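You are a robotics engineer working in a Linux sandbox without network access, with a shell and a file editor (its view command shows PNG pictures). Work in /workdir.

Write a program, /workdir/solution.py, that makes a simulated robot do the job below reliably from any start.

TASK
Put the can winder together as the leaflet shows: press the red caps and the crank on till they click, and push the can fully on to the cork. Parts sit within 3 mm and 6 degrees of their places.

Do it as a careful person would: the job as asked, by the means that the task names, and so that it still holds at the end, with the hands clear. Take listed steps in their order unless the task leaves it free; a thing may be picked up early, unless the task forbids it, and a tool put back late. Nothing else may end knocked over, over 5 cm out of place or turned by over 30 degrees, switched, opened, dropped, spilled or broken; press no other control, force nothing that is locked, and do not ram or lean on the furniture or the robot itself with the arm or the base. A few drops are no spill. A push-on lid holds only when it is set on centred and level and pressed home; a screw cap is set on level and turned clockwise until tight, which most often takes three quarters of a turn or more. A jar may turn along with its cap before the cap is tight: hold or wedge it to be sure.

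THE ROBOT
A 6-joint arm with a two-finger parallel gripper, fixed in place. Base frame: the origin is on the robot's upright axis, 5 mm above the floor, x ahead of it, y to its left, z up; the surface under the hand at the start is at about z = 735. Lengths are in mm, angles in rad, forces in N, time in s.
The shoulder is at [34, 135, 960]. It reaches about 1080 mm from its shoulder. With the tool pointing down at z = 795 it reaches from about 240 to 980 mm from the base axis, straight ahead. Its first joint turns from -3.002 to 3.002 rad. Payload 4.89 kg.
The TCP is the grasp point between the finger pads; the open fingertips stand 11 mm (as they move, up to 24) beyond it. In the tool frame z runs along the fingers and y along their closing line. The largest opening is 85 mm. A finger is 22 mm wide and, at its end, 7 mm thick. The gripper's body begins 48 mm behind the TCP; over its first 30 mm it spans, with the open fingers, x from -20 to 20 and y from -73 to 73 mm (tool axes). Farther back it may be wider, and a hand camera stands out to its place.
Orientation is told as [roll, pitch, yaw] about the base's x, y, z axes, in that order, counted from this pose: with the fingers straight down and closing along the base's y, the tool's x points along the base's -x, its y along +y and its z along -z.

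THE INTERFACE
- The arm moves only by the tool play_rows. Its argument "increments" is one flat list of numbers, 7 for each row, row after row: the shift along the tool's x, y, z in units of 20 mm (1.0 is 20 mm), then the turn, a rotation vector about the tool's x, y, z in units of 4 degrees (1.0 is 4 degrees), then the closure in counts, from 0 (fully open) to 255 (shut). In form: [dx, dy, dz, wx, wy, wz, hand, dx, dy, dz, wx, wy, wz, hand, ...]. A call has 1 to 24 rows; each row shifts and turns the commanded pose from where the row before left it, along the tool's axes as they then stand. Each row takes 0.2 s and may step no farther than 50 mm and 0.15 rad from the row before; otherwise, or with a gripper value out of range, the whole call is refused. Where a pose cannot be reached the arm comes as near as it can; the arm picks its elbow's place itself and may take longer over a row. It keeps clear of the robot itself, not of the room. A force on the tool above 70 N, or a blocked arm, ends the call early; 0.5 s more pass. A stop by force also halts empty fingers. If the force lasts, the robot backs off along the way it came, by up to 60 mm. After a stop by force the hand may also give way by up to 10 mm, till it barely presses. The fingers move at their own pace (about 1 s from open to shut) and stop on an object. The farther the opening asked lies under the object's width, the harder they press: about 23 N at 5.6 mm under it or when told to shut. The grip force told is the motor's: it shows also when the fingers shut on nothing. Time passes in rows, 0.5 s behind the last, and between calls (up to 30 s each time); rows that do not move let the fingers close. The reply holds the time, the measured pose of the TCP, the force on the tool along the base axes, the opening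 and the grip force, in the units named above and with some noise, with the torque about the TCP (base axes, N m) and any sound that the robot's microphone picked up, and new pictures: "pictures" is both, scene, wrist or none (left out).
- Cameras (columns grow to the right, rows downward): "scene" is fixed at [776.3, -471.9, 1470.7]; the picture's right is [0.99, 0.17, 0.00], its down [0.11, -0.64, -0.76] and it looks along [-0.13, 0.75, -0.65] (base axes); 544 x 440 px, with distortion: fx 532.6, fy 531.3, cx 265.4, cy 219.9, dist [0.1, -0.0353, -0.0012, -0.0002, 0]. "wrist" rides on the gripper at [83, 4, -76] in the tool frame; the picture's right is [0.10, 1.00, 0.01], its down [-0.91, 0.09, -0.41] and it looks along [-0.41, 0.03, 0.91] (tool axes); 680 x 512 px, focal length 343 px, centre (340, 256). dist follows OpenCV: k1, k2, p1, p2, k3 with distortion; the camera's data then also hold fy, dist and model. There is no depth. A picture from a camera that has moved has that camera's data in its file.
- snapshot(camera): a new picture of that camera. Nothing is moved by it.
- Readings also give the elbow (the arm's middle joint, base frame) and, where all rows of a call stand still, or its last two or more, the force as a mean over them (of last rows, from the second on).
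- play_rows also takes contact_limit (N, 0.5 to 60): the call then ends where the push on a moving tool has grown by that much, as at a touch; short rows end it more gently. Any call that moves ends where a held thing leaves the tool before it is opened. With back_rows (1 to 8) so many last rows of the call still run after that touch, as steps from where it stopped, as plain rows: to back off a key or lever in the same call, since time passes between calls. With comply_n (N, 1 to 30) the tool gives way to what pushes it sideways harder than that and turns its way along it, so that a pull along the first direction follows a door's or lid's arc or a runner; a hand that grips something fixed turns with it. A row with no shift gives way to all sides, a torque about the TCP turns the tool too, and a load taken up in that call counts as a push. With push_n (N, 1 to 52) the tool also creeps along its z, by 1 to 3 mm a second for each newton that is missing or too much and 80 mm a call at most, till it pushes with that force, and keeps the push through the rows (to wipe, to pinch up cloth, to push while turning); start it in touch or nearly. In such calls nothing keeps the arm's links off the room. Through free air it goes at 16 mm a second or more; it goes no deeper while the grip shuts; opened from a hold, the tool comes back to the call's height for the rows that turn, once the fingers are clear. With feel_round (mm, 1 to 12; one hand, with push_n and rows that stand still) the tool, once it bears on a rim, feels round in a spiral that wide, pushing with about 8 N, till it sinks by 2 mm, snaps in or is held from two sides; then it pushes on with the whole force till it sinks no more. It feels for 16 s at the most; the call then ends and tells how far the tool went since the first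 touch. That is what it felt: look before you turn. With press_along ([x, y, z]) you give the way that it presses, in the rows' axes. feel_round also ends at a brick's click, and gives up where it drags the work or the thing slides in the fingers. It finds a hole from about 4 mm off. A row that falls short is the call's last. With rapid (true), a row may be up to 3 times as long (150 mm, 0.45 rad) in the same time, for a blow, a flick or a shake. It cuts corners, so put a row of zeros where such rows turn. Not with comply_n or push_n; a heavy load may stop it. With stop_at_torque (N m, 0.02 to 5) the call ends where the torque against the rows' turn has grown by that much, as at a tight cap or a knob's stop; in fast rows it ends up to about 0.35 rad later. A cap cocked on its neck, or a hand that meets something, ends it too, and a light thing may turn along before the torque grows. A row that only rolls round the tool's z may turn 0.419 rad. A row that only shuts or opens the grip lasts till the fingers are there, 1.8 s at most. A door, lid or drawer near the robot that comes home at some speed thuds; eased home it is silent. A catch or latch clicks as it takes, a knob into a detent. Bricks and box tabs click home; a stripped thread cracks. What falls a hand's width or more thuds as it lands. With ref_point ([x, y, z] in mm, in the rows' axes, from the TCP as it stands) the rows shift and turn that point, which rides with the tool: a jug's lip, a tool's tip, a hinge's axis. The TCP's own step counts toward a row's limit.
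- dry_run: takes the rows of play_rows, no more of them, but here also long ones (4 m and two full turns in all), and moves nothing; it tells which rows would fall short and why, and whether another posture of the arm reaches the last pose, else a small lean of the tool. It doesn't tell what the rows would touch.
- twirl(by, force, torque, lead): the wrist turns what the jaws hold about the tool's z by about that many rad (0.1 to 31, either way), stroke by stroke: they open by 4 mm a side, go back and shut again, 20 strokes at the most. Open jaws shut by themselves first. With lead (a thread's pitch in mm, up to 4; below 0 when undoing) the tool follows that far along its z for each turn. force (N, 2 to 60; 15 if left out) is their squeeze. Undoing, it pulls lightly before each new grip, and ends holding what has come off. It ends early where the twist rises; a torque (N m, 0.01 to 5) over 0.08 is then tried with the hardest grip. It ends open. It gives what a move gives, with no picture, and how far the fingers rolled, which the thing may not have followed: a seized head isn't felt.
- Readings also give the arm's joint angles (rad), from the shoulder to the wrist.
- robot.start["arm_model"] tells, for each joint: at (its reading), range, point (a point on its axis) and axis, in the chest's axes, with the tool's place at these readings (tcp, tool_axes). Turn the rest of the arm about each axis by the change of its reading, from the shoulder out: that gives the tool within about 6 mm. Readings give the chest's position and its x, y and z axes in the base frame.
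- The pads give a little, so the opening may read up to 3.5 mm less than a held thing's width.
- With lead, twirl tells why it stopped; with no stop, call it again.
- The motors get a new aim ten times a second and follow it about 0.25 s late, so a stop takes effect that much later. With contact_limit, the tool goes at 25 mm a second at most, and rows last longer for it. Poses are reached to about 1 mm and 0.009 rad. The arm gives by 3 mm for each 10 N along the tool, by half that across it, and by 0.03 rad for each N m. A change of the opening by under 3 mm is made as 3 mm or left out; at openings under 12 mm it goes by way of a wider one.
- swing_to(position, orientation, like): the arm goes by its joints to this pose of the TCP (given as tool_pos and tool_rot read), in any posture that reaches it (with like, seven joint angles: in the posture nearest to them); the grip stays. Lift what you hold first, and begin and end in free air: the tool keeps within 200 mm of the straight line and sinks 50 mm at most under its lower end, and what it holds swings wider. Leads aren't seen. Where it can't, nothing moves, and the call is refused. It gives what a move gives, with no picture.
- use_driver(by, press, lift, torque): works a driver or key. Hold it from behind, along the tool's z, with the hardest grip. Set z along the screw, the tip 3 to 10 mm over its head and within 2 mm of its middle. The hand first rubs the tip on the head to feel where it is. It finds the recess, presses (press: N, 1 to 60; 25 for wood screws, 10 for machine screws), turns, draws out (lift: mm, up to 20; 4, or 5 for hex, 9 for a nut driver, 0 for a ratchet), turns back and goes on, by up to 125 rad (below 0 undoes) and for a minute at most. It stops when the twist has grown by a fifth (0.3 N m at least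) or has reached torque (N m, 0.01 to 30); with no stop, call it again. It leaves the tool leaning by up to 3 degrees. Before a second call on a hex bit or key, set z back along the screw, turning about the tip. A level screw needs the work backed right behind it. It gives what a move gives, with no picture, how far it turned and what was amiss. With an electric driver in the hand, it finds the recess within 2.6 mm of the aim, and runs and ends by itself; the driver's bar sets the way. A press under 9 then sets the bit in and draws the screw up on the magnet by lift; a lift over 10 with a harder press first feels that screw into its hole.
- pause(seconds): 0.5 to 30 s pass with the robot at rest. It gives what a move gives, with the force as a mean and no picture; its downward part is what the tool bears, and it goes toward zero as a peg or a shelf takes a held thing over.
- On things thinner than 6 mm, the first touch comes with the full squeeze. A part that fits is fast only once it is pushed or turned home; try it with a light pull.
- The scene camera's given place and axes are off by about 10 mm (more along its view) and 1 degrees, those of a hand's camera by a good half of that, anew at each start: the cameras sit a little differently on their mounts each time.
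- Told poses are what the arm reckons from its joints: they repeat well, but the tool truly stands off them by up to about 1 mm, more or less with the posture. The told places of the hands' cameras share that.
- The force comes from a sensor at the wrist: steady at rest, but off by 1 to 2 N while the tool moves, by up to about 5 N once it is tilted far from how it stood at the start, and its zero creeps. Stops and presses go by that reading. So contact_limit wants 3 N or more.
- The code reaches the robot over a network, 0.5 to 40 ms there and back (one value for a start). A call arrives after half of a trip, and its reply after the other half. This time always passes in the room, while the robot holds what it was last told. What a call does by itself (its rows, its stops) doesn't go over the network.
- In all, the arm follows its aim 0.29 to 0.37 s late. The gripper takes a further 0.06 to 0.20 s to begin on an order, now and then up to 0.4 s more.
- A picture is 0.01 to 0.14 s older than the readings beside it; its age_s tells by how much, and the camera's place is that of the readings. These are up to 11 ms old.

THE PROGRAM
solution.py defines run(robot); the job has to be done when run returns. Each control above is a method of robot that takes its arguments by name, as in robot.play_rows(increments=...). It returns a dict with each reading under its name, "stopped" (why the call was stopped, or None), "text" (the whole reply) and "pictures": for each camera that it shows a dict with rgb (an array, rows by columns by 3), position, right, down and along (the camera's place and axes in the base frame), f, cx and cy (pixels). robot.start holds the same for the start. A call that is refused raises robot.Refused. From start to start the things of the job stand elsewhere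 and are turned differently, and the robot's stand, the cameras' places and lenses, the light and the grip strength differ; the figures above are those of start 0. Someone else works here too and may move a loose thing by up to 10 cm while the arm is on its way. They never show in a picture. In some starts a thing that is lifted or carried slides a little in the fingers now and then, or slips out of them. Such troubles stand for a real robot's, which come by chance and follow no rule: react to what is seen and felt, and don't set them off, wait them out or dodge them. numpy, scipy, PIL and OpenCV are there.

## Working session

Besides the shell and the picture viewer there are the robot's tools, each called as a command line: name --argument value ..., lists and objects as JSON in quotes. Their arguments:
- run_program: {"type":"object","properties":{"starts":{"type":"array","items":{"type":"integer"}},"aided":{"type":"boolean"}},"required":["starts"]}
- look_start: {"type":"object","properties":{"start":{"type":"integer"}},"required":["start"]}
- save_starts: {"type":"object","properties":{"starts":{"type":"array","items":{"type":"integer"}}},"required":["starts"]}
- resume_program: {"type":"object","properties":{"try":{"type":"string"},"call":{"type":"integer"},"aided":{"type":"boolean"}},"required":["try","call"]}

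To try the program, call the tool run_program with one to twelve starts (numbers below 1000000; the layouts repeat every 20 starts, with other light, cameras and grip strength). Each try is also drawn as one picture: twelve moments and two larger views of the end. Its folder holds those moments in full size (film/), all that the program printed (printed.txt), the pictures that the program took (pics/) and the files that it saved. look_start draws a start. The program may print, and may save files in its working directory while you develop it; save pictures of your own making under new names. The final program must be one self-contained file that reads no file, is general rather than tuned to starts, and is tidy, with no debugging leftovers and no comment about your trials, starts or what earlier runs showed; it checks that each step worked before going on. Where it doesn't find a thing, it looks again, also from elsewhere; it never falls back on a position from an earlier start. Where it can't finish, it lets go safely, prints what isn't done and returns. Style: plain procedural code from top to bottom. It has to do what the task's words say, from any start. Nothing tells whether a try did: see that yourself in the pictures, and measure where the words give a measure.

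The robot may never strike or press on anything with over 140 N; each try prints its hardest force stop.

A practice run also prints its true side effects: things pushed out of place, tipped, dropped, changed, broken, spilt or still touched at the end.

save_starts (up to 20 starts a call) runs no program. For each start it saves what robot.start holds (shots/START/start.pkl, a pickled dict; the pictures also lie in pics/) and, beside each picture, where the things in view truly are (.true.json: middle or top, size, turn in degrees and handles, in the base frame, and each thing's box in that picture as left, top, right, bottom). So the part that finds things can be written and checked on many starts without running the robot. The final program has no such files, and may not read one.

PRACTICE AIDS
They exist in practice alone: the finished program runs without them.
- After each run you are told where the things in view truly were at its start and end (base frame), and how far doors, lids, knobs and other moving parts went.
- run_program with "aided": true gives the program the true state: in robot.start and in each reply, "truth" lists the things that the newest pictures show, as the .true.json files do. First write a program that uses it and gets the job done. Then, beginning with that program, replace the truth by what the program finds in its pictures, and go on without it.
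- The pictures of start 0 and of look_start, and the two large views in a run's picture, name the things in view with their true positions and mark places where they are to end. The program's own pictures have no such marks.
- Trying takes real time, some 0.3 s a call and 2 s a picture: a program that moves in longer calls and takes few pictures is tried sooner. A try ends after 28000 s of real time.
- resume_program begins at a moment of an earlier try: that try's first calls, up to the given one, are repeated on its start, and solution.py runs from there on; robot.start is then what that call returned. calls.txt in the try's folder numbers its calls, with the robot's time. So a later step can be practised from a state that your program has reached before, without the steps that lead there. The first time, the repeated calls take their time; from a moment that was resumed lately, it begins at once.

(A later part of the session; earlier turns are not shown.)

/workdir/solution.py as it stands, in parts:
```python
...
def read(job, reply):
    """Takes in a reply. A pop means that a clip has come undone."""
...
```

```bash
cd /workdir; sed -n 1000,1480p solution.py
```

```text
def combing_trials(job, part, views, near, radius, depth):
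    """The part flat on the surface anywhere, whatever the colour there."""
    tiles = apply(job.base.pose, grid(np.arange(-560, 641, 80), np.arange(-360, 281, 80))).reshape(-1, 3)
    tiles[:, 2] = surface_height(job, tiles)
    for tile in sorted(tiles, key=lambda tile: norm(tile - near)):
        if norm(tile - near) < radius and len(showing(views, tile)) > 1 and not under_leaflet(job, tile):
            yield [shifted(T, tile) for up in KINDS[part.kind]["ups"][:depth] for T in turnings(job, part, up)], 56


def search(job, part, views, near, radius=np.inf, depth=5, trials=resting_trials):
    """Seeks a loose part in the views, within a radius about a place.

    Gives the finds, the best first: how sure each is, and its pose."""
    shape, others = part.shape, bodies(job, but=[part, job.work_board])
    views = [with_known_edges(view, bodies(job, but=[part])) for view in views]
    found = [] if part.pose is None else [fit_loose(job, part, part.pose, views)]
    tint = None if trials is combing_trials else lambda view: tint_of(job, part.kind, view)
    for poses, slack in trials(job, part, views, near, radius, depth):
        if any(quality >= SURE for quality, _ in found):
            break
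        nearest = showing(views, apply(poses[0], shape["middle"]))
        placings = best_placings(shape, poses, slack, nearest[:4], others, tint, keep=3 + len(poses) // 200)
        found += [fit_loose(job, part, T, nearest[:6]) for T in placings]
    finds = []
    for quality, T in sorted(found, key=lambda fit: -fit[0])[:5]:
        if quality > 0.2 and all(quality < SURE for quality, _ in finds):
            nearest = showing(views, apply(T, shape["middle"]))[:5]
            finds.append(settled(job, part, *improved(job, part, quality, T, nearest), nearest))
    return sorted(finds, key=lambda fit: -fit[0]) or [(0.0, None)]


# ---------------------------------------------------------------- finding the work place

TABLE_HEIGHT_GUESS = 738  # only for aiming the first looks; the true height is measured


def rough_board(job, views):
    """Rough pose of the work board: the long dark blue patch on the table, its y axis away from the robot."""
    cell = 10
    cells = grid(np.arange(-700, 1400, cell), np.arange(-1300, 1300, cell)) + Z * (TABLE_HEIGHT_GUESS + BOARD_THICKNESS)
    votes, counts = 0, 0
    for view in views:
        red, green, blue = np.log(view["tones"] + 8).transpose(2, 0, 1)
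        uv = pixels(view, cells)
        seen = in_sight(view, uv)
        blueness = sample(blue + 0.5 * green - 1.7 * red, uv)
        dull, deep = np.percentile(blueness[seen], (40, 97))
        votes, counts = votes + seen * (np.clip((blueness - dull) / (deep - dull), 0, 1) - 0.3), counts + seen
    votes = (votes / np.maximum(counts, 1)).astype(np.float32)
    offsets = grid(*[np.arange(-480, 481, cell)] * 2)
    half = job.shapes["board"]["high"][:2]
    trials = []
    for yaw in np.arange(0, 180, 2) * DEG:
        local = apply(turn(-Z * yaw), offsets)[..., :2]
        stencil = 2.0 * (abs(local) < half).all(2) - (abs(local) < half + 50).all(2)
        stencil[(abs(local) < job.shapes["base"]["high"][:2]).all(2)] = -1
        match = cv2.filter2D(votes, -1, stencil, borderType=cv2.BORDER_CONSTANT)
        trials.append((match.max(), pose(cells.reshape(-1, 3)[match.argmax()]) @ turn(Z * yaw)))
    board = max(trials, key=lambda trial: trial[0])[1]
    return board if board[:3, 1] @ board[:3, 3] > 0 else board @ turn(Z * np.pi)


def make_thing(job, kind, T=None):
    thing = SimpleNamespace(kind=kind, shape=job.shapes[kind], pose=T, step=None, home=False)
    job.things.append(thing)
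    return thing


SURVEY = (  # aim on the board, distance, bearing and dip in degrees
    ((10, 10, 30), 430, 90, 65), ((-300, 0, 0), 400, 135, 65), ((-300, 0, 0), 380, 80, 75),
    ((10, 10, 30), 270, 10, 50), ((10, 10, 30), 215, 90, 80), ((10, 10, 30), 270, 90, 40),
    ((10, 10, 30), 270, 170, 50), ((250, -20, 0), 420, 90, 70), ((330, 0, 0), 420, 20, 70),
    ((130, -150, 0), 420, 10, 75))
OUTSKIRTS = (
    ((400, 250, 0), 420, 70, 55), ((520, 50, 0), 450, 20, 50), ((480, -200, 0), 450, 0, 60),
    ((200, -280, 0), 420, 0, 80), ((-100, -280, 0), 420, 0, 80), ((-400, -220, 0), 420, 150, 75),
    ((-400, 220, 0), 420, 110, 60))


def survey_views(job, stations):
    views = []
    for aim, distance, bearing, dip in stations:
        views += look_at(job, apply(job.board, aim), distance, bearing, dip, lowest=135)
    return views


def calibrate(job, views):
    """Finds the base's pose, the kit's scale and the error in the hand camera's told pose, all from the base."""
    shape = kit_shapes(1)["base"]
    guess, radius, turns, sightings = job.board @ pose(BASE_ON_BOARD), 100, np.arange(-10, 11, 2), []
    for view in views:
        if in_sight(view, pixels(view, apply(guess, job.shapes["base"]["points"]))).mean() < 0.35:
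            continue
        poses = [guess @ pose(Z * lift) @ turn(Z * a * DEG) for a in turns for lift in (-20, -10, 0, 10, 20)]
        T, quality = max((fit_pose(job.shapes["base"], T, [view], (20, 20, 20, 0.02, 0.02, 0.05), (8, 6, 4, 3, 2))
                          for T in best_placings(job.shapes["base"], poses, radius, [view], keep=3)),
                         key=lambda fit: fit[1])
        if quality > 0.65:
            sightings.append((view, pixels(view, apply(T, shape["corners"][:8] * job.scale))))
            if len(sightings) == 1:
                guess, radius, turns = pose(T[:3, 3]) @ turn(Z * heading(T[:3, 0])), 60, (-1.5, 0, 1.5)
    if len(sightings) < 4:
        return None
    spread = np.array([50, 50, 50, 0.0005, 0.0005, 0.1, 0.05, 8, 8, 8, 0.015, 0.015, 0.015])

    def placing(x, view):
        camera = view["told"] @ pose(x[7:10]) @ turn(x[10:])
        return inverse(camera) @ nudged(guess, x, guess[:3, 3]) @ scaling(job.scale + x[6])

    def misses(x):
        gaps = [project(view, apply(placing(x, view), shape["corners"][:8])) - uv for view, uv in sightings]
        return np.r_[np.ravel(gaps), x / spread]

    rough = least_squares(misses, np.zeros(13), loss="soft_l1", x_scale=spread).x
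    x, quality = refine(shape, views, lambda x, view: placing(rough + x, view), spread, (4, 3, 2, 2))
    x += rough
    if quality < 0.6:
        return None
    job.scale, job.camera_error = job.scale + x[6], pose(x[7:10]) @ turn(x[10:])
    job.shapes, job.mount = kit_shapes(job.scale), job.mount @ job.camera_error
    base = nudged(guess, x, guess[:3, 3])
    return pose(base[:3, 3]) @ turn(Z * heading(base[:3, 0]))


def hues_at(views, points):
    samples = []
    for view in views:
        uv = pixels(view, points)
        samples.extend(sample(view["tones"], uv)[in_sight(view, uv)])
    return np.median(hues(np.array(samples)), axis=1)


def map_fixtures(job, base, views):
    """Enters the base, the board with its cradles and the leaflet, and notes the colours of board, base and table."""
    job.things = []
    job.base = make_thing(job, "base", base)
    job.board, _ = fit_pose(job.shapes["board"], base @ pose(-np.array(BASE_ON_BOARD) * job.scale), views,
                            (20, 20, 0.01, 1e-5, 1e-5, 0.03), (12, 8, 4, 2), bodies(job))
    make_thing(job, "cradles", job.board)
    shape = job.shapes["leaflet"]
    behind = job.board @ pose((0, job.shapes["board"]["high"][1] + 20, -BOARD_THICKNESS * job.scale))
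    T = best_placings(shape, [behind @ turn(Z * a * DEG) for a in range(-6, 7)], 90, views, bodies(job))[0]
    T, _ = fit_pose(shape, T, views, (9, 9, 2, 0.01, 0.001, 0.02), others=bodies(job))
    job.leaflet = make_thing(job, "leaflet", T)
    job.work_board = make_thing(job, "board", job.board)
    job.board_hues = hues_at(views, apply(job.board, grid(np.r_[-350:-140:10, 160:350:10], np.arange(-120, 121, 10))))
    job.base_hues = hues_at(views, apply(base, grid(np.arange(-100, 101, 10), np.arange(-70, 71, 10)) + Z * SLAB_TOP))
    job.table_hues = hues_at(views, apply(job.board, grid(np.arange(-450, 451, 20), np.arange(-250, -160, 20))))


# ---------------------------------------------------------------- keeping track of things


def middle_of(thing):
    return apply(thing.pose, thing.shape["middle"])


def offset(part, A, B):
    """How far apart two poses of a part are, in mm and in degrees, allowing for its symmetry."""
    kind, change = KINDS[part.kind], inverse(A) @ B
    distance = norm(apply(change, part.shape["middle"]) - part.shape["middle"])
    if kind["order"] > 2:
        return distance, angle_between(change[:3, :3] @ kind["axis"], kind["axis"]) / DEG
    return distance, min(norm(rotvec_of(T)) for T in equals(part, change)) / DEG


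def look_around(job, target, distance, bearings=(50, 130), dip=55, **limits):
    now = heading((inverse(job.board) @ job.tool)[:3, 0] * -1) / DEG
    bearings = bearings if abs(bearings[0] - now) < abs(bearings[-1] - now) else bearings[::-1]
    return [view for bearing in bearings for view in look_at(job, target, distance, bearing, dip, **limits)]


def follow_loose(job, views, but):
    """Notes the new place of any other loose part that has been moved."""
    for part in job.things:
        if part.kind in KINDS and part is not but and part.step is None and part.pose is not None:
            if len(showing(views, middle_of(part))) > 1 and fit_loose(job, part, part.pose, views)[0] < PLAUSIBLE:
                quality, T = search(job, part, views, middle_of(part), 150, depth=2)[0]
                part.pose = T if quality > SURE else part.pose


def close_look(job, part, T):
    """Looks from close up for a part that is thought to be at the pose T. Tells whether it was found."""
    last = part.pose
    for bearings in ((50, 130), (20, 90, 160), (0, 70, 110, 180)):
        part.pose = T
        views = look_around(job, middle_of(part), 200, bearings, subject=part, lowest=60)
        quality, T = search(job, part, views, middle_of(part), 150)[0]
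        if quality < PLAUSIBLE:
            break
        moved, turned = offset(part, T, part.pose)
        confirmed = len(bearings) > 3 and quality > 0.52 and moved < 2 and turned < 4
        if confirmed or (quality > SURE and moved < 30):
            part.pose = T
            follow_loose(job, views, but=part)
            return True
    part.pose = last
    return False


def locate(job, part, astray):
    """Finds a loose part from close up; where it isn't, or has gone astray, looks farther and farther afield."""
    aim_fingers(job, FULL_OPENING)
    if part.pose is not None and not astray and close_look(job, part, part.pose):
        return True
    last = middle_of(job.base if part.pose is None else part)
    for stations in (None, SURVEY, OUTSKIRTS + SURVEY):
        views = survey_views(job, stations) if stations else look_around(job, last, 340, (20, 90, 160), 65, lowest=135)
        finds, visited = [], []
        for trials, enough in ((perched_trials, SURE), (resting_trials, 0.56), (leaning_trials, 0.5),
                               (combing_trials, 0.38)):
            finds += search(job, part, views, last, np.inf if stations else 300, depth=8, trials=trials)
            finds.sort(key=lambda find: -find[0])
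            for quality, T in finds[:6]:
                if quality > enough and all(offset(part, T, other)[0] > 30 for other in visited):
                    visited.append(T)
                    if close_look(job, part, T):
                        return True
    return False


def give_up_find(job, part):
    """Counts what was taken for the part as a mere obstacle, so that the part is sought elsewhere."""
    make_thing(job, part.kind, part.pose).kind = "obstacle"
    part.pose = None


def move_base(job, T):
    """Enters a new pose for the base and all that is mounted on it."""
    change = T @ inverse(job.base.pose)
    for thing in job.things:
        if thing.step or thing is job.base:
            thing.pose = change @ thing.pose


def track_base(job, views):
    """Refits the base, which slides if it is pushed hard. Tells whether it was found."""
    shape, spread, reaches = job.base.shape, (3, 3, 0.5, 1e-4, 1e-4, 0.02), (10, 6, 4, 2.5, 2)
    others = bodies(job, but=[job.base, job.work_board]) + ([(job.held.shape, job.tool @ job.hold)] if job.held else [])
    fits = [fit_pose(shape, job.base.pose, views, spread, reaches, others)]
    if fits[0][1] < 0.75 and views:
        turned = [job.base.pose @ turn(Z * angle * DEG) for angle in range(-30, 31, 2)]
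        for T in best_placings(shape, turned, 110, views, others, keep=4):
            if sum(in_sight(view, pixels(view, apply(T, shape["points"]))).mean() for view in views) > 0.45:
                fits.append(fit_pose(shape, T, views, spread, reaches, others))
    T, quality = max(fits, key=lambda fit: fit[1])
    if quality > SURE:
        move_base(job, T)
    return quality > SURE


def halved(view):
    tones, frame = cv2.pyrDown(view["tones"]), view["frame"][::2, ::2]
    return dict(camera=view["camera"], f=view["f"] / 2, centre=view["centre"] / 2, clear=frame, tones=tones)


def fit_hold(job, views):
    """The held part's pose in the hand and how well it fits. The part may have slid down or swung between the pads.

    Only edges that lie on the same pixels in all the views count, as those of the background move. The part's
    size is left a little free, because rounded edges make it look smaller."""
    part, tool, opening = job.held, views[-1]["tool"], views[-1]["opening"]
    view = dict(halved(views[-1]), layers=[halved(view) for view in views])
    fingers = [(make_shape(list(box_corners(hand_boxes(opening + 2)[:8])), spacing=50), tool)]
    to_camera, pads, middle = inverse(view["camera"]) @ tool, Z * (fingertip(opening) - 10), part.shape["middle"]
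    downs = unit(np.array([job.down_at_grip, -tool[2, :3]]) * [1, 0, 1])
    down = unit(downs.sum(0))
    directions = np.array([down, np.cross(Y, down), Y])
    spread = (2, 0.4 + 1.5 * angle_between(*downs), 0.5, 0.01, 0.025, 0.01, 0.02)

    def slid(hold, x):
        return nudged(hold, np.r_[x[:3] @ directions, x[3:6]], pads)

    def fit_from(slide, swing):
        hold = slid(job.hold, np.array([slide, 0, 0, 0, swing * DEG, 0]))
        x, quality = refine(part.shape, [view],
                            lambda x, _: to_camera @ slid(hold, x) @ pose(-x[6] * middle) @ scaling(1 + x[6]),
                            spread, (5, 3, 2), fingers)
        return quality - np.sqrt(offset(part, hold, job.hold)) @ (0.012, 0.028), quality, slid(hold, x)

    fits = []
    for slides, swings in (((0, -3, 3, 6, 9, 12), range(-12, 13, 4)), (range(-12, 45, 4), range(-44, 45, 4))):
        if not fits or max(fit[1] for fit in fits) < 0.68:
            fits += [fit_from(slide, swing) for slide in slides for swing in swings]
    _, quality, hold = max(fits, key=lambda fit: fit[0])
    return hold, quality


# ---------------------------------------------------------------- planning grips

# For each kind of part, the ways to hold it: the point between the pads, the closing line, the width there,
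# how far the fingertips should reach beyond the point, and a demerit.
GRIPS = {
    "post": [((0, 0, 88), Y, 44, 12, 0), ((0, 0, 86), X, 20, 12, 0.3),
             ((0, 0, 60), Y, 44, 10, 1), ((0, 0, 60), X, 20, 10, 1.3), ((0, 0, 20), Y, 44, 10, 3)],
    "spindle": [((96, 0, 0), Y, 19.8, 10, 0), ((66, 0, 0), Y, 19.8, 10, 3), ((175, 0, 0), Y, 43, 12, 12)],
    "cap": [((0, 0, 8.3), Y, 50.8, 6, 0), ((0, 0, 10), X, 26.8, 7.5, 1.5)],
    "crank": [((-17, 0, -22.4), Z, 68.8, 9, 0), ((-30.6, 0, -CRANK_THROW), X, 41.2, 9, 1.5),
              ((-15, 0, -8), Y, 24, 10, 1.5), ((-25, 0, -CRANK_THROW), Y, 24.2, 9, 3)],
    "can": [((40, 0, 0), Y, 50, 12, 0)],
    "guide": [((0, 0, 56), Y, 17.8, 10, 0), ((0, 0, 56), X, 28, 10, 0),
              ((0, 0, 18), Y, 17.8, 10, 3), ((0, 0, 18), X, 28, 10, 3)],
    "spool": [((0, 0, 40), Y, 52, 12, 0)],
}
STEEPEST = 62 * DEG
APPROACH, LIFT, HOVER = 45, 40, 7


def grips(job, part):
    """All grips on the part, each with the tool's pose in the part's frame.

    The fingers may stop short of their depth, but on a round part they must reach beyond the middle."""
    found, shorts = [], (0, 0.4, 0.75, 1, 1.15) if KINDS[part.kind]["order"] <= 2 else (0, 0.35, 0.65)
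    for point, closing, width, depth, demerit in GRIPS[part.kind]:
        width *= job.scale
        for y, angle, short in itertools.product((closing, -closing), np.arange(0, 360, 7.5), shorts):
            T = pose(np.array(point) * job.scale, np.c_[np.cross(y, np.roll(y, 1)), y, np.roll(y, 1)])
            T = T @ turn(Y * angle * DEG) @ pose(Z * (depth * (1 - short) - fingertip(width)))
            lever = norm(np.cross(np.array(point) * job.scale - part.shape["middle"], part.pose[2, :3]))
            found.append(SimpleNamespace(tool=T, width=width, demerit=demerit + 2 * short + lever / 20))
    return found


def equals(part, T, order=None):
    """The poses that the part's symmetry makes the same as T."""
    kind = KINDS[part.kind]
    order = order or kind["order"]
    return [T @ turn(kind["axis"] * 2 * np.pi * k / order) for k in range(order)]


def wrist_is_clear(job, T, points):
    """Whether the arm's last link keeps off the table and the things on it."""
    link = arm_posture(job, T[:3, 3], T[:3, 2])[1]
    joint = apply(T, -Z * job.arm.tool) - job.arm.wrist * link
    return joint[2] > job.board[2, 3] + 85 and norm(points - joint, axis=1).min() > 85


def tightness(job, T, width, sweep, points):
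    """How cramped the hand is at the pose T, round a thing this wide, and when shifted from there by each of sweep.

    Gives a demerit, infinite where the hand doesn't fit, and the opening to come or go with."""
    if not (ground_clearance(job, T, hand_boxes(width)[:4]) > 1 and ground_clearance(job, T, hand_boxes(width)[4:]) > 5
            and reachable(job, T) and inside_room(job, T) and wrist_is_clear(job, T, points)):
        return np.inf, None
    best = np.inf, None
    for margin, demerit in ((4, 1), (9, 0)):
        opening, room = min(FULL_OPENING, width + 2 * margin), 10
        boxes = np.vstack([hand_boxes(opening), hand_boxes(width)[:2]])
        for by in [np.zeros(3), *sweep]:
            room = clearance(shifted(T, by), boxes, points, room)
            if room < 1.5:
                return best
        best = min(best, (demerit + ((10 - room) / 3.5) ** 2, opening))
    return best


def best_hand(job, grip, poses, sweep, points):
    """The best of the part's poses for the hand to be at with this grip: demerit, that pose and the opening."""
    tools = np.array(poses) @ grip.tool
    tilts = np.arccos(np.clip(-tools[:, 2, 2], -1, 1))
    best = np.inf, None, None
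    for k in np.argsort(tilts):
        demerit = (tilts[k] / (25 * DEG)) ** 2
        if tilts[k] > STEEPEST or demerit >= best[0]:
            break
        cramp, opening = tightness(job, tools[k], grip.width, [-tools[k, :3, 2] * APPROACH, *sweep], points)
        demerit += cramp + 0.1 * wrist_roll(job, tools[k]) ** 2 + max(0, 25 - spare_reach(job, tools[k])) / 10
        if demerit < best[0]:
            best = demerit, poses[k], opening
    return best


def can_lift(job, part, grip, T, points):
    """Whether the part, gripped so at the pose T, can be taken away without catching on anything."""
    movers = [(np.eye(4), hand_boxes(grip.width)), (inverse(grip.tool), part_boxes(part))]
    return way_out(job, shifted(T @ grip.tool, Z * HOVER), movers, points)[1]


def plan_transfer(job, part, starts, goals, sweep=(), skews=((0, 0, 0),)):
    """The best grip that takes the part from one of the starts to one of the goals, or None.

    The hand may come to the part turned by one of the skews, which the part follows as the fingers close."""
    points = obstacles(job, but=[part, job.work_board])
    ups = [np.array(poses)[:, 2, :3] for poses in (starts, goals)]
    ranked = []
    for grip in grips(job, part):
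        tilts = np.array([np.arccos((-up @ grip.tool[:3, 2]).max().clip(-1, 1)) for up in ups])
        if tilts.max() <= STEEPEST:
            ranked.append((grip.demerit + ((tilts / (25 * DEG)) ** 2).sum(), grip))
    plan, least = None, np.inf
    for bound, grip in sorted(ranked, key=lambda entry: entry[0]):
        if bound >= least:
            break
        tips = grip.tool @ pose(Z * fingertip(grip.width))
        skewed = [T @ tips @ turn(skew) @ inverse(tips) for T in starts for skew in skews]
        taking, start, opening = best_hand(job, grip, skewed, [Z * LIFT], points)
        if taking >= least or clearance(grip.tool, hand_boxes(grip.width)[8:], part.shape["skin"]) < 4:
            continue
        putting, goal, _ = best_hand(job, grip, goals, sweep, points)
        if grip.demerit + taking + putting < least and can_lift(job, part, grip, start, points):
            least = grip.demerit + taking + putting
            plan = SimpleNamespace(grip=grip, start=start, goal=goal, opening=opening, skew=np.abs(skews).max())
    return plan


def free_spot(job, part):
    """A roomy, level spot near the base at which to set a part down."""
    cells = apply(job.board, grid(np.arange(-330, 331, 30), np.r_[-220, -75:76:25])).reshape(-1, 3)
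    cells[:, 2] = ground_height(job, cells)
    points = obstacles(job, but=[part, job.work_board])[::3, :2]

    def merit(cell):
        room = norm(points - cell[:2], axis=1).min()
        reach = spare_reach(job, shifted(TOOL_DOWN, cell))
        return min(room, 130) - 0.05 * norm(cell - job.base.pose[:3, 3]) - max(0, abs(reach - 270) - 150)

    return max(cells, key=merit)


def plan_stopover(job, part, goals, sweep):
    """A transfer to a free spot from which the fewest further grips take the part to one of the goals, or None."""
    spot, starts = free_spot(job, part), equals(part, part.pose)
    untried = {k: [shifted(resting_pose(job, part, up, yaw * DEG), spot) for yaw in range(0, 360, 30)]
               for k, up in enumerate(KINDS[part.kind]["ups"])}
    stages = [(goals, sweep)]
    for stage in stages:
        for k, rests in list(untried.items()):
            onward = plan_transfer(job, part, rests, *stage)
            if onward:
                plan = plan_transfer(job, part, starts, [onward.start]) or plan_transfer(job, part, starts, rests)
                if plan:
                    return plan
                stages.append((untried.pop(k), ()))
    rests = [T for poses, _ in stages[1:] for T in poses]
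    for lean, twist in ((7, 0), (7, 10), (11, 0), (11, 11), (14, 20)) if rests else ():
        skews = np.unique(block((-lean, 0, lean), (0,), (-twist, 0, twist)), axis=0) * DEG
        plan = plan_transfer(job, part, starts, rests, skews=skews)
        if plan:
            return plan
    return None


def plan_nudge(job, part):
    """For a part that no grip can take: a pose for the shut fingers behind it, and their shift toward more room."""
    points = obstacles(job, but=[part, job.work_board])
    skin, middle = apply(part.pose, part.shape["skin"]), middle_of(part)
    standing = points[points[:, 2] > skin[:, 2].min() + 3]
    walls, floor_plan = KDTree(obstacles(job, but=[part])), KDTree(standing[:, :2])
    core, pushes = middle + 0.6 * (skin - middle), []
    for way in circle(Z, 0, 1, sides=24):
        lengths = itertools.takewhile(lambda by: walls.query(core + way * by)[0].min() > 3, range(5, 61, 5))
        length = max(lengths, default=0)
        above = shifted(TOOL_DOWN, middle + way * length)
        room = floor_plan.query((skin + way * length)[:, :2])[0].clip(0, 80).mean()
        if length > 10 and inside_room(job, shifted(above, way * part.shape["radius"])):
            pushes.append((room + min(0, spare_reach(job, above)), length, way))
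    for _, length, way in sorted(pushes, key=lambda push: -push[0]):
        in_line = skin[abs((skin - middle) @ np.cross(Z, way)) < 15]
        rear = np.r_[middle[:2], skin[:, 2].min() + 5] + way * ((in_line - middle) @ way).min()
        for lean, toward, roll, back in itertools.product((0, 20, 35, 50), range(16), range(4), (14, 26)):
            T = pose(rear - way * back + Z * 10 * np.sin(lean * DEG)) @ turn(Z * (heading(way) + toward * np.pi / 8))
            T = T @ turn(-Y * lean * DEG) @ turn(Z * roll * np.pi / 2) @ TOOL_DOWN @ pose(-Z * fingertip(0))
            shift = way * (length + back - 10)
            if (tightness(job, T, 0, [shift, shift / 2, -T[:3, 2] * APPROACH], points)[0] < np.inf
                    and clearance(T, hand_boxes(0), skin) > 2 and reachable(job, shifted(T, shift))):
                return T, shift
    return None


# ---------------------------------------------------------------- taking and setting down


def aim_fingers(job, opening):
    """Sets the opening that the fingers take during the next move."""
    job.closure = int(np.clip(round(255 * (1 - opening / FULL_OPENING)), 0, 255))


def set_fingers(job, opening):
    aim_fingers(job, opening)
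    play(job, [], rest=2)
```

```bash
cd /workdir; sed -n 1480,1960p solution.py
```

```text
def force(job):
    return np.array(job.reply.get("mean force", job.reply["force"]))


def gripping(job):
    return job.reply["grip_width"] > 3 and job.reply["finger_force"] > 5


def holding(job):
    """Whether the part is still between the fingers. If it is not, it is expected somewhere under them."""
    part = job.held
    if part is not None and not gripping(job):
        set_fingers(job, 0)
    if part is not None and not gripping(job):
        T = job.tool @ job.hold
        middle = apply(T, part.shape["middle"])
        part.pose, job.held = shifted(T, Z * (surface_height(job, middle) + 15 - middle[2])), None
        move(job, shifted(job.aim, Z * 40), step=15, rest=5)
    return job.held is not None


def take_hold(job, part, plan, refit=True):
    """Closes the planned grip on a located part, unless it has been moved meanwhile. Tells whether it holds."""
    grip, target = plan.grip, plan.start @ plan.grip.tool
    aim_fingers(job, plan.opening)
    if not travel(job, target @ pose(-Z * APPROACH), pictures="wrist" if refit else None):
        return False
    if refit:
        T, quality = fit_pose(part.shape, part.pose, [hand_view(job)], (2, 2, 0.3, 0.003, 0.003, 0.02),
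                              others=bodies(job, but=[part, job.work_board]))
        if quality < PLAUSIBLE:
            return False
        target = T @ inverse(part.pose) @ target
    settle(job, target @ pose(-Z * APPROACH))
    move(job, target, step=5, contact_limit=5)
    if norm((job.tool - target)[:3, 3]) < 3:
        error = inverse(target) @ job.tool
        hold = inverse(grip.tool @ pose(error[:3, 3] * [1, 0, 1]) @ turn(rotvec_of(error) * Y))
        set_fingers(job, grip.width - 3.5)
        if job.reply["finger_force"] < 35:
            set_fingers(job, job.reply["grip_width"] - 8)
        if gripping(job) and abs(job.reply["grip_width"] - grip.width + 0.5) < 3:
            job.held, job.hold, job.width, job.down_at_grip = part, hold, grip.width, -job.tool[2, :3]
            return True
        set_fingers(job, plan.opening)
    move(job, target @ pose(-Z * APPROACH), step=15)
    return False


def lift(job):
    """Raises the part just taken, first drawing it out close to the ground if something is over it."""
    aside, _ = way_out(job, shifted(job.aim, Z * HOVER), moving_boxes(job, job.width, [0]), obstacles(job))
    corners = [shifted(job.aim, Z * 2), shifted(aside, Z * (2 - HOVER)), shifted(aside, Z * (LIFT - HOVER))]
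    play(job, path_through(job, [job.aim] + corners, step=10))


def let_go(job):
    """Opens the fingers a little and draws the hand back along them."""
    job.held.pose, job.held = job.tool @ job.hold, None
    set_fingers(job, job.width + 9)
    move(job, job.aim @ pose(-Z * APPROACH), step=12)
    trim_aim(job)


def sight_in(job, target, way):
    """Brings the held part short of where the hand's target has it, and looks how it sits in the hand now."""
    near = shifted(target, Z * SAG - way * 12)
    asides = [shifted(near, Z * 15 + near[:3, :3] @ (x, y, 0) * [1, 1, 0]) for x in (18, -18) for y in (18, -18)]
    points, movers, views = obstacles(job), moving_boxes(job, job.width), []
    for T in (max(asides, key=lambda T: min(15, room_at(job, T, movers, points)) * reachable(job, T)), near):
        if holding(job) and not travel(job, T, pictures="wrist") and holding(job):
            travel(job, T, pictures="wrist")
        if not holding(job):
            return
        views.append(hand_view(job))
    hold, quality = fit_hold(job, views)
    if quality > PLAUSIBLE:
        job.hold = hold


def set_down(job, T=None):
    """Sets the held part down at the pose T, or else on a free spot, and lets go once it is borne."""
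    part = job.held
    if T is None:
        spot, grip = free_spot(job, part), SimpleNamespace(tool=inverse(job.hold), width=job.width)
        rests = [E for up in KINDS[part.kind]["ups"] for yaw in range(0, 360, 30)
                 for E in equals(part, shifted(resting_pose(job, part, up, yaw * DEG), spot))]
        T = best_hand(job, grip, rests, [], obstacles(job, but=[job.work_board]))[1]
        if T is None:
            T = uprighted(pose(spot, job.tool[:3, :3]), -Z, spot) @ job.hold
            T = shifted(T, Z * (spot[2] - apply(T, part.shape["corners"])[:, 2].min()))
    sight_in(job, shifted(T @ inverse(job.hold), Z * 20), -Z)
    if holding(job):
        move(job, shifted(T @ inverse(job.hold), Z * 20), step=15, rest=1)
        move(job, shifted(job.aim, -Z * 50), step=3, contact_limit=4)
    if holding(job):
        let_go(job)


def nudge(job, part):
    """Pushes a part out of a cramped place with the shut fingers. Tells whether there was a way to try that."""
    plan = plan_nudge(job, part)
    if plan is None:
        return False
    start, shift = plan
    above = start @ pose(-Z * APPROACH)
    aim_fingers(job, 0)
    if travel(job, above):
        if move(job, start, step=5, contact_limit=5):
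            move(job, shifted(start, shift), step=4, contact_limit=5)
            move(job, start, step=10)
        move(job, above, step=12)
    return True


# ---------------------------------------------------------------- the leaflet's steps

SOCKET_DEPTH, SLOT_DEPTH = SLAB_TOP - SOCKET_FLOOR, POST_HEIGHT - SLOT_FLOOR
CAP_HEIGHT = SOCKET_FLOOR + POST_HEIGHT - CAP_SKIRT
SPINDLE_TIP = np.array([*np.mean(POST_SOCKETS, axis=0), SOCKET_FLOOR + SLOT_FLOOR + SHAFT_RADIUS]) - X * SLEEVE_MIDDLE
GENTLE, MODERATE, FIRM = 7, 14, 56

# A step's seat is in the base's frame. The part goes on along `way` over `stretch`. Once it is within `entered`
# of its seat it can't be caught on a rim, and is pushed with up to `force`.
Step = namedtuple("Step", "name kind seat way stretch entered force")
STEPS = (
    Step("post at the can's end", "post", (*POST_SOCKETS[1], SOCKET_FLOOR), -Z, SOCKET_DEPTH, 10, GENTLE),
    Step("post at the crank's end", "post", (*POST_SOCKETS[0], SOCKET_FLOOR), -Z, SOCKET_DEPTH, 10, GENTLE),
    Step("spindle", "spindle", SPINDLE_TIP, -Z, SLOT_DEPTH + 4, 10, GENTLE),
    Step("cap at the crank's end", "cap", (*POST_SOCKETS[0], CAP_HEIGHT), -Z, CAP_SKIRT, 5, FIRM),
    Step("cap at the can's end", "cap", (*POST_SOCKETS[1], CAP_HEIGHT), -Z, CAP_SKIRT, 5, FIRM),
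    Step("crank", "crank", SPINDLE_TIP + X * COLLAR_FACE, X, COLLAR_FACE, 4, MODERATE),
    Step("can", "can", SPINDLE_TIP + X * CAN_MOUTH, -X, CORK_END - CAN_MOUTH, 48, MODERATE),
    Step("twine guide", "guide", (*GUIDE_SOCKET, SOCKET_FLOOR), -Z, SOCKET_DEPTH, 10, GENTLE),
    Step("spool", "spool", (*SPOOL_PIN, SLAB_TOP), -Z, PIN_TOP - SLAB_TOP, 12, GENTLE))

# The push fits, each with the place in its frame for the end of the shut fingers when they press it.
PRESS_POINTS = {"cap": (0, 0, CAP_TOP), "crank": (-30.8, 0, -8), "can": (83.3, 0, -10)}


def seat_of(job, step):
    return job.base.pose @ pose(np.array(step.seat) * job.scale)


def way_of(job, step):
    return job.base.pose[:3, :3] @ step.way


def mounted(job, kind=None):
    """The parts that are on the base, in the order of their steps."""
    return [part for step in STEPS for part in job.things if part.step is step and kind in (None, part.kind)]


def open_steps(job, kind=None):
    return [step for step in STEPS if kind in (None, step.kind) and all(part.step is not step for part in job.things)]


def seat_error(job, step, T):
    """How far a part at the pose T is off the step's seat, along the base's axes."""
    return (inverse(seat_of(job, step)) @ T)[:3, 3]


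def is_on(job, step, part, T):
    """Whether the part, at the pose T, is on the step's seat; a push fit needn't be home."""
    error, degrees = seat_error(job, step, T), offset(part, seat_of(job, step), T)[1]
    if part.kind in ("crank", "can"):
        return (-15 < -error @ step.way < step.stretch + 3 and np.hypot(*error[1:]) < 9
                and angle_between(T[:3, 0], job.base.pose[:3, 0]) < 15 * DEG)
    return (abs(error) < (8, 4, 5 if part.kind == "cap" else 3)).all() and degrees < 9


def push_home(job, step, part, target, extra=0):
    """Pushes the part toward the hand's target, yielding sideways, and notes whether it went home.

    Caps and crank click. The can slides with an even drag, and is home where the push rises above that.
    Tells whether the part has gone on."""
    way, downward, drag, sidesteps = way_of(job, step), step.way[2] < 0, 0, 0
    beyond = -3 if part.kind == "cap" else -8 if downward else -18
    play(job, [], rest=2)
    free, job.clicked = force(job), False
    move(job, shifted(target, -3 * way), step=4, contact_limit=6, rest=2)
    for _ in range(70):
        load, short = force(job) - free, (target - job.tool)[:3, 3] @ way
        push, sideways = -load @ way, load - way * (load @ way)
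        limit = step.force + extra if short < step.entered else GENTLE
        if part.kind == "can" and short > 0:
            drag = push
        elif part.kind == "can":
            limit = max(drag, 2) + 2.5 + extra
        if push > limit and short > step.entered and norm(sideways) > 0.12 * push and sidesteps < 3:
            sidesteps += 1
            move(job, shifted(job.tool, 0.8 * unit(sideways) - way), rest=2)
        elif job.clicked or push > limit or short < beyond or (job.held is part and not gripping(job)):
            break
        else:
            advance = np.clip(short / 4, 2 if downward else 1, 3)
            giving = 0.12 * unit(sideways) * max(0, norm(sideways) - 1)
            play(job, [shifted(job.aim, advance * way + giving)], rest=2)
    if part.kind == "can":
        part.home = push > limit and short < 0
    elif part.kind == "crank":
        part.home = job.clicked
    else:
        part.home = job.clicked or (push > step.force and abs(short) < 3)
    move(job, job.tool, step=4, rest=1)
    return job.clicked or (short < step.entered and (short > beyond or push > 3))


def fit_on(job, step, plan):
    """Carries the held part to its seat and pushes it on; where it catches, tries again a little to the side.

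    Tells whether it is on, still in the hand."""
    part, variant = job.held, inverse(seat_of(job, step)) @ plan.goal
    lead = step.stretch * job.scale + HOVER

    def hand_at(back, aside=(0, 0)):
        way, closing = way_of(job, step), job.tool[:3, 1]
        across = unit(np.cross(way, closing if abs(way @ closing) < 0.7 else Z))
        shift = aside[0] * across + aside[1] * np.cross(across, way) - way * back
        return shifted(seat_of(job, step) @ variant @ inverse(job.hold), shift)

    for asides in ([(0, 0)], [(0, 0), (2, 0), (-2, 0)], [(0, 1.5), (0, -1.5), (4, 0), (-4, 0)]):
        sight_in(job, hand_at(lead), way_of(job, step))
        if holding(job):
            track_base(job, [hand_view(job)])
        for aside in asides:
            if not holding(job) or abs(job.reply["grip_width"] - job.width) > 4:
                return False
            if tightness(job, hand_at(0), job.width, [], obstacles(job))[0] == np.inf:
                return False
            if not settle(job, hand_at(lead, aside), job.hold[:3, 3] * (part.kind != "spindle")):
                break
            if push_home(job, step, part, hand_at(0, aside)):
                return holding(job)
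            way = way_of(job, step)
            move(job, shifted(job.aim, way * ((hand_at(lead) - job.aim)[:3, 3] @ way)), step=5)
    return False


def plan_step(job, step, part):
    """A transfer to the seat, or else one to a stopover. Also tells which of the two it is."""
    goals = equals(part, seat_of(job, step), 24 if part.kind == "crank" else None)
    if part.kind == "crank":
        goals = [T for T in goals if T[2, 2] > -0.3]
    sweep = [-way_of(job, step) * (step.stretch + HOVER)]
    plan = plan_transfer(job, part, equals(part, part.pose), goals, sweep)
    return (plan, True) if plan else (plan_stopover(job, part, goals, sweep), False)


def mount(job, step):
    """Puts a part on the step's seat, starting over where it is moved or lost. Tells whether that worked."""
    loose = [thing for thing in job.things if thing.kind == step.kind and thing.step is None]
    loose.sort(key=lambda part: np.inf if part.pose is None else -middle_of(part)[2])
    for part in loose:
        for attempt in range(14):
            if not locate(job, part, astray=attempt > 0):
                break
            if is_on(job, step, part, part.pose):
                part.step, part.home = step, False
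                return True
            plan, direct = plan_step(job, step, part)
            chancy = plan is None or (plan.skew > 10.5 * DEG and attempt % 3 < 2)
            if chancy and nudge(job, part):
                continue
            if plan is None:
                give_up_find(job, part)
            if plan is None or not take_hold(job, part, plan):
                continue
            lift(job)
            if holding(job) and direct and fit_on(job, step, plan):
                let_go(job)
                part.step = step
                return True
            if holding(job):
                set_down(job, None if direct else plan.goal)
    return False


# ---------------------------------------------------------------- checking and mending


def refit_mounted(job, part, views):
    """Fits a mounted part, anywhere along its way on to its seat. Tells whether it is seen there."""
    step, others = part.step, bodies(job, but=[part, job.work_board])
    seat = seat_of(job, step)
    poses = [seat]
    if part.kind == "crank":
        poses = [pose(seat[:3, 3], T[:3, :3])
                 for T in best_placings(part.shape, equals(part, seat, 72), 12, views, others, keep=3, axes=seat)]
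    shifts = {"can": range(-9, 70, 3), "crank": range(-18, 10, 3), "cap": range(-6, 7, 3), "spindle": range(-9, 10, 3)}
    fits = [fit_pose(part.shape, T @ pose(X * x), views, (3, 2, 2, 0.04, 0.04, 0.04), (6, 4, 2.5, 2), others, seat)
            for T in poses for x in shifts.get(part.kind, (-2, 0, 2))]
    T, quality = max(fits, key=lambda fit: fit[1])
    if quality < PLAUSIBLE or colour_share(job, part, T, views) < 0.1:
        return False
    part.pose = T
    return is_on(job, step, part, T)


def is_captive(job, part):
    """Whether other parts hold this one in, so that it mustn't be lifted."""
    above = {"post": ["spindle"], "spindle": ["cap", "crank", "can"]}.get(part.kind, [])
    return any(mounted(job, kind) for kind in above)


def inspect(job):
    """Looks the winder over. A part that isn't on its seat counts as loose again; one that stands off, as not home."""
    aim_fingers(job, FULL_OPENING)
    missing = mounted(job)
    for bearings, dip in (((30, 90, 150), 50), ((10, 60, 120, 170), 38)):
        if missing:
            views = look_around(job, apply(job.base.pose, (-20, -20, 80)), 260, bearings, dip, lowest=120)
            track_base(job, views)
            missing = [part for part in missing[::-1] if not refit_mounted(job, part, views)][::-1]
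    for part in missing[::-1]:
        part.home = False
        if not is_captive(job, part):
            part.step = None
    for part in mounted(job):
        error = seat_error(job, part.step, part.pose)
        if part.kind in ("crank", "can"):
            error = error - X * spindle_shift(job)
        if part.kind not in PRESS_POINTS:
            part.home = not any(part is other for other in missing)
        elif -error @ part.step.way > 2:
            part.home = False


def spindle_shift(job):
    """How far the spindle is off the middle of its end play."""
    return sum(seat_error(job, part.step, part.pose)[0] for part in mounted(job, "spindle"))


def crank_angle(job):
    """How far the crank, if it is on, is turned from hanging straight down."""
    return sum(rotvec_of(inverse(job.base.pose) @ part.pose)[0] for part in mounted(job, "crank"))


def is_askew(job, leeway=1):
    """Whether the posts lean, the spindle is off the middle or the crank doesn't hang down."""
    tops = [apply(inverse(seat_of(job, post.step)) @ post.pose, Z * POST_HEIGHT)[0] for post in mounted(job, "post")]
    return (np.abs(tops).max(initial=0) > 1.5 * leeway or abs(spindle_shift(job)) > 1.2 * leeway
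            or abs(crank_angle(job)) > 5.2 * DEG * leeway)


def upright_hand(job, part, T, point, width, sweep=()):
    """The better way round for fingers that point down the z axis of the pose T and end at a point of its frame.

    Gives the tool's pose in that frame, or None if the hand doesn't fit there."""
    points = obstacles(job, but=[part, job.work_board])
    tools = [pose(point) @ turn(Y * lean * DEG) @ turn(Z * yaw) @ TOOL_DOWN @ pose(-Z * fingertip(width))
             for lean in (0, -10, 10) for yaw in (0, np.pi)]
    demerits = [best_hand(job, SimpleNamespace(tool=tool, width=width), [T], sweep, points)[0] + 50 * abs(tool[0, 2])
                for tool in tools]
    return tools[np.argmin(demerits)] if min(demerits) < np.inf else None


def press(job, part, attempt):
    """Presses a part that is on its seat home with the shut fingers."""
    step, way = part.step, way_of(job, part.step)
    error = job.base.pose[:3, :3] @ seat_error(job, step, part.pose)
    home, back = shifted(seat_of(job, step), error - way * (error @ way)), way * (error @ way - 12)
    tool = upright_hand(job, part, home, np.array(PRESS_POINTS[part.kind]) * job.scale, 0, [back])
    aim_fingers(job, 0)
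    if tool is not None and travel(job, shifted(home @ tool, back)):
        settle(job, shifted(home @ tool, back))
        push_home(job, step, part, home @ tool, extra=2 * attempt + 3 * (part.kind == "can"))
        move(job, shifted(home @ tool, back), step=6)


def true_up(job, spindle):
    """Takes the spindle by its sleeve, centres it and rolls it to and fro, which lets the posts stand up.

    The roll ends with the crank hanging down, or nearer to that."""
    seat, width = seat_of(job, spindle.step), 2 * SLEEVE_RADIUS * job.scale
    roll = np.clip(crank_angle(job) / 2, -20 * DEG, 20 * DEG)
    start = pose(spindle.pose[:3, 3], seat[:3, :3]) @ turn(X * roll)
    tool = upright_hand(job, spindle, start, (SLEEVE_MIDDLE * job.scale, 0, -9), width)
    plan = SimpleNamespace(start=start, grip=SimpleNamespace(tool=tool, width=width), opening=width + 20)
    if tool is None or not take_hold(job, spindle, plan, refit=False):
        return
    centred = shifted(job.aim, -seat[:3, 0] * seat_error(job, spindle.step, job.tool @ job.hold)[0])
    axle = apply(centred @ job.hold, X * SLEEVE_MIDDLE * job.scale)
    move(job, centred, step=2)
    turns = np.interp(np.arange(1, 23), (0, 5, 15, 22), np.array([0, 12 * DEG - roll, -12 * DEG - roll, -2 * roll]))
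    play(job, [nudged(centred, np.r_[0, 0, 0, seat[:3, 0] * angle], axle) for angle in turns], rest=2)
    let_go(job)


def mend(job):
    """Inspects the winder, presses what isn't home and sets straight what is askew, until all is right."""
    tried = []
    while True:
        inspect(job)
        chores = [part for part in mounted(job) if part.kind in PRESS_POINTS and not part.home]
        chores += mounted(job, "spindle") if is_askew(job) else []
        part = next((part for part in chores if tried.count(part.step.name) < 3), None)
        if part is None:
            return
        if part.kind == "spindle":
            true_up(job, part)
        else:
            press(job, part, tried.count(part.step.name))
        tried.append(part.step.name)


# ---------------------------------------------------------------- the job


def find_work_place(job):
    """Finds the board, the base and the loose parts. Tells whether the base was found."""
    start = hand_view(job)
    job.mount = inverse(job.tool) @ start["camera"]
    scene, views = make_view(job.robot.start["pictures"]["scene"]), [start]
    for _ in range(3):
        job.board = rough_board(job, [scene] + [correct_view(job, view, 10) for view in views])
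        job.things = []
        for x in (-90, 90):
            make_thing(job, "leaflet", job.board @ pose((x, 120, -BOARD_THICKNESS)))
        views = [correct_view(job, view, 8) for view in survey_views(job, SURVEY)]
        base = calibrate(job, views)
        if base is not None:
            views = [correct_view(job, view) for view in views]
            map_fixtures(job, base, views)
            for kind in ("spindle", "can", "guide", "cap", "cap", "crank", "spool", "post", "post"):
                part = make_thing(job, kind)
                quality, T = search(job, part, views, base[:3, 3])[0]
                part.pose = T if quality > PLAUSIBLE else None
            return True
    return False


def assemble(job):
    """Takes the steps in order; one that fails, or whose part has come off again, is taken anew."""
    failures = 0
    for _ in range(2 * len(STEPS)):
        steps = open_steps(job)
        if not steps or failures == 2:
            return
        failures += not mount(job, steps[0])
        mend(job)


def withdraw(job):
    """Leaves the hand empty, open and well above the work."""
    if holding(job):
        set_down(job)
    aim_fingers(job, FULL_OPENING)
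    move(job, within_reach(job, shifted(job.aim, Z * max(0, job.board[2, 3] + 280 - job.aim[2, 3]))), rest=3)


def report(job):
    undone = [step.name for step in STEPS if not any(part.step is step and part.home for part in job.things)]
    if undone:
        print("Not done:", "; ".join(undone))
    elif is_askew(job, leeway=2):
        print("All parts are on, but the spindle and its posts could not be set straight.")
    else:
        print("The can winder is assembled.")


def run(robot):
    job = SimpleNamespace(robot=robot, arm=arm_sizes(robot.start), scale=0.965, shapes=kit_shapes(0.965),
                          camera_error=np.eye(4), closure=0, things=[], held=None, clicked=False)
    read(job, robot.start)
    job.aim = job.tool
    if find_work_place(job):
        assemble(job)
    else:
        print("The winder's base was not found.")
    withdraw(job)
    report(job)
```

```bash
cd /workdir; cp solution.py dev/final_v3.py; python3 - <<'E'
import ast,re
s=open('solution.py').read()
t=ast.parse(s)
names=[]
for n in t.body:
    if isinstance(n,ast.FunctionDef): names.append(n.name)
    elif isinstance(n,ast.Assign):
        for x in ast.walk(n.targets[0]):
            if isinstance(x,ast.Name): names.append(x.id)
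    elif isinstance(n,(ast.Import,ast.ImportFrom)):
        names+= [a.asname or a.name for a in n.names]
used={x.id for x in ast.walk(t) if isinstance(x,ast.Name) and isinstance(x.ctx,ast.Load)}
print('unused',[n for n in names if n not in used])
import builtins
# undefined globals
import symtable
def walk(st):
    for sy in st.get_symbols():
        if sy.is_global() and sy.is_referenced() and sy.get_name() not in names and not hasattr(builtins,sy.get_name()): print('undefined',sy.get_name(),st.get_name())
    for c in st.get_children(): walk(c)
walk(symtable.symtable(s,'s','exec'))
for f in t.body:
    if isinstance(f,ast.FunctionDef):
        st={x.id for x in ast.walk(f) if isinstance(x,ast.Name) and isinstance(x.ctx,ast.Store)}|{a.arg for a in f.args.args}
        ld={x.id for x in ast.walk(f) if isinstance(x,ast.Name) and isinstance(x.ctx,ast.Load)}
        u=st-ld-{'_'}
        if u: print(f.name,u)
E
```

```text
unused ['run']
perched_trials {'depth', 'radius', 'near', 'views'}
```

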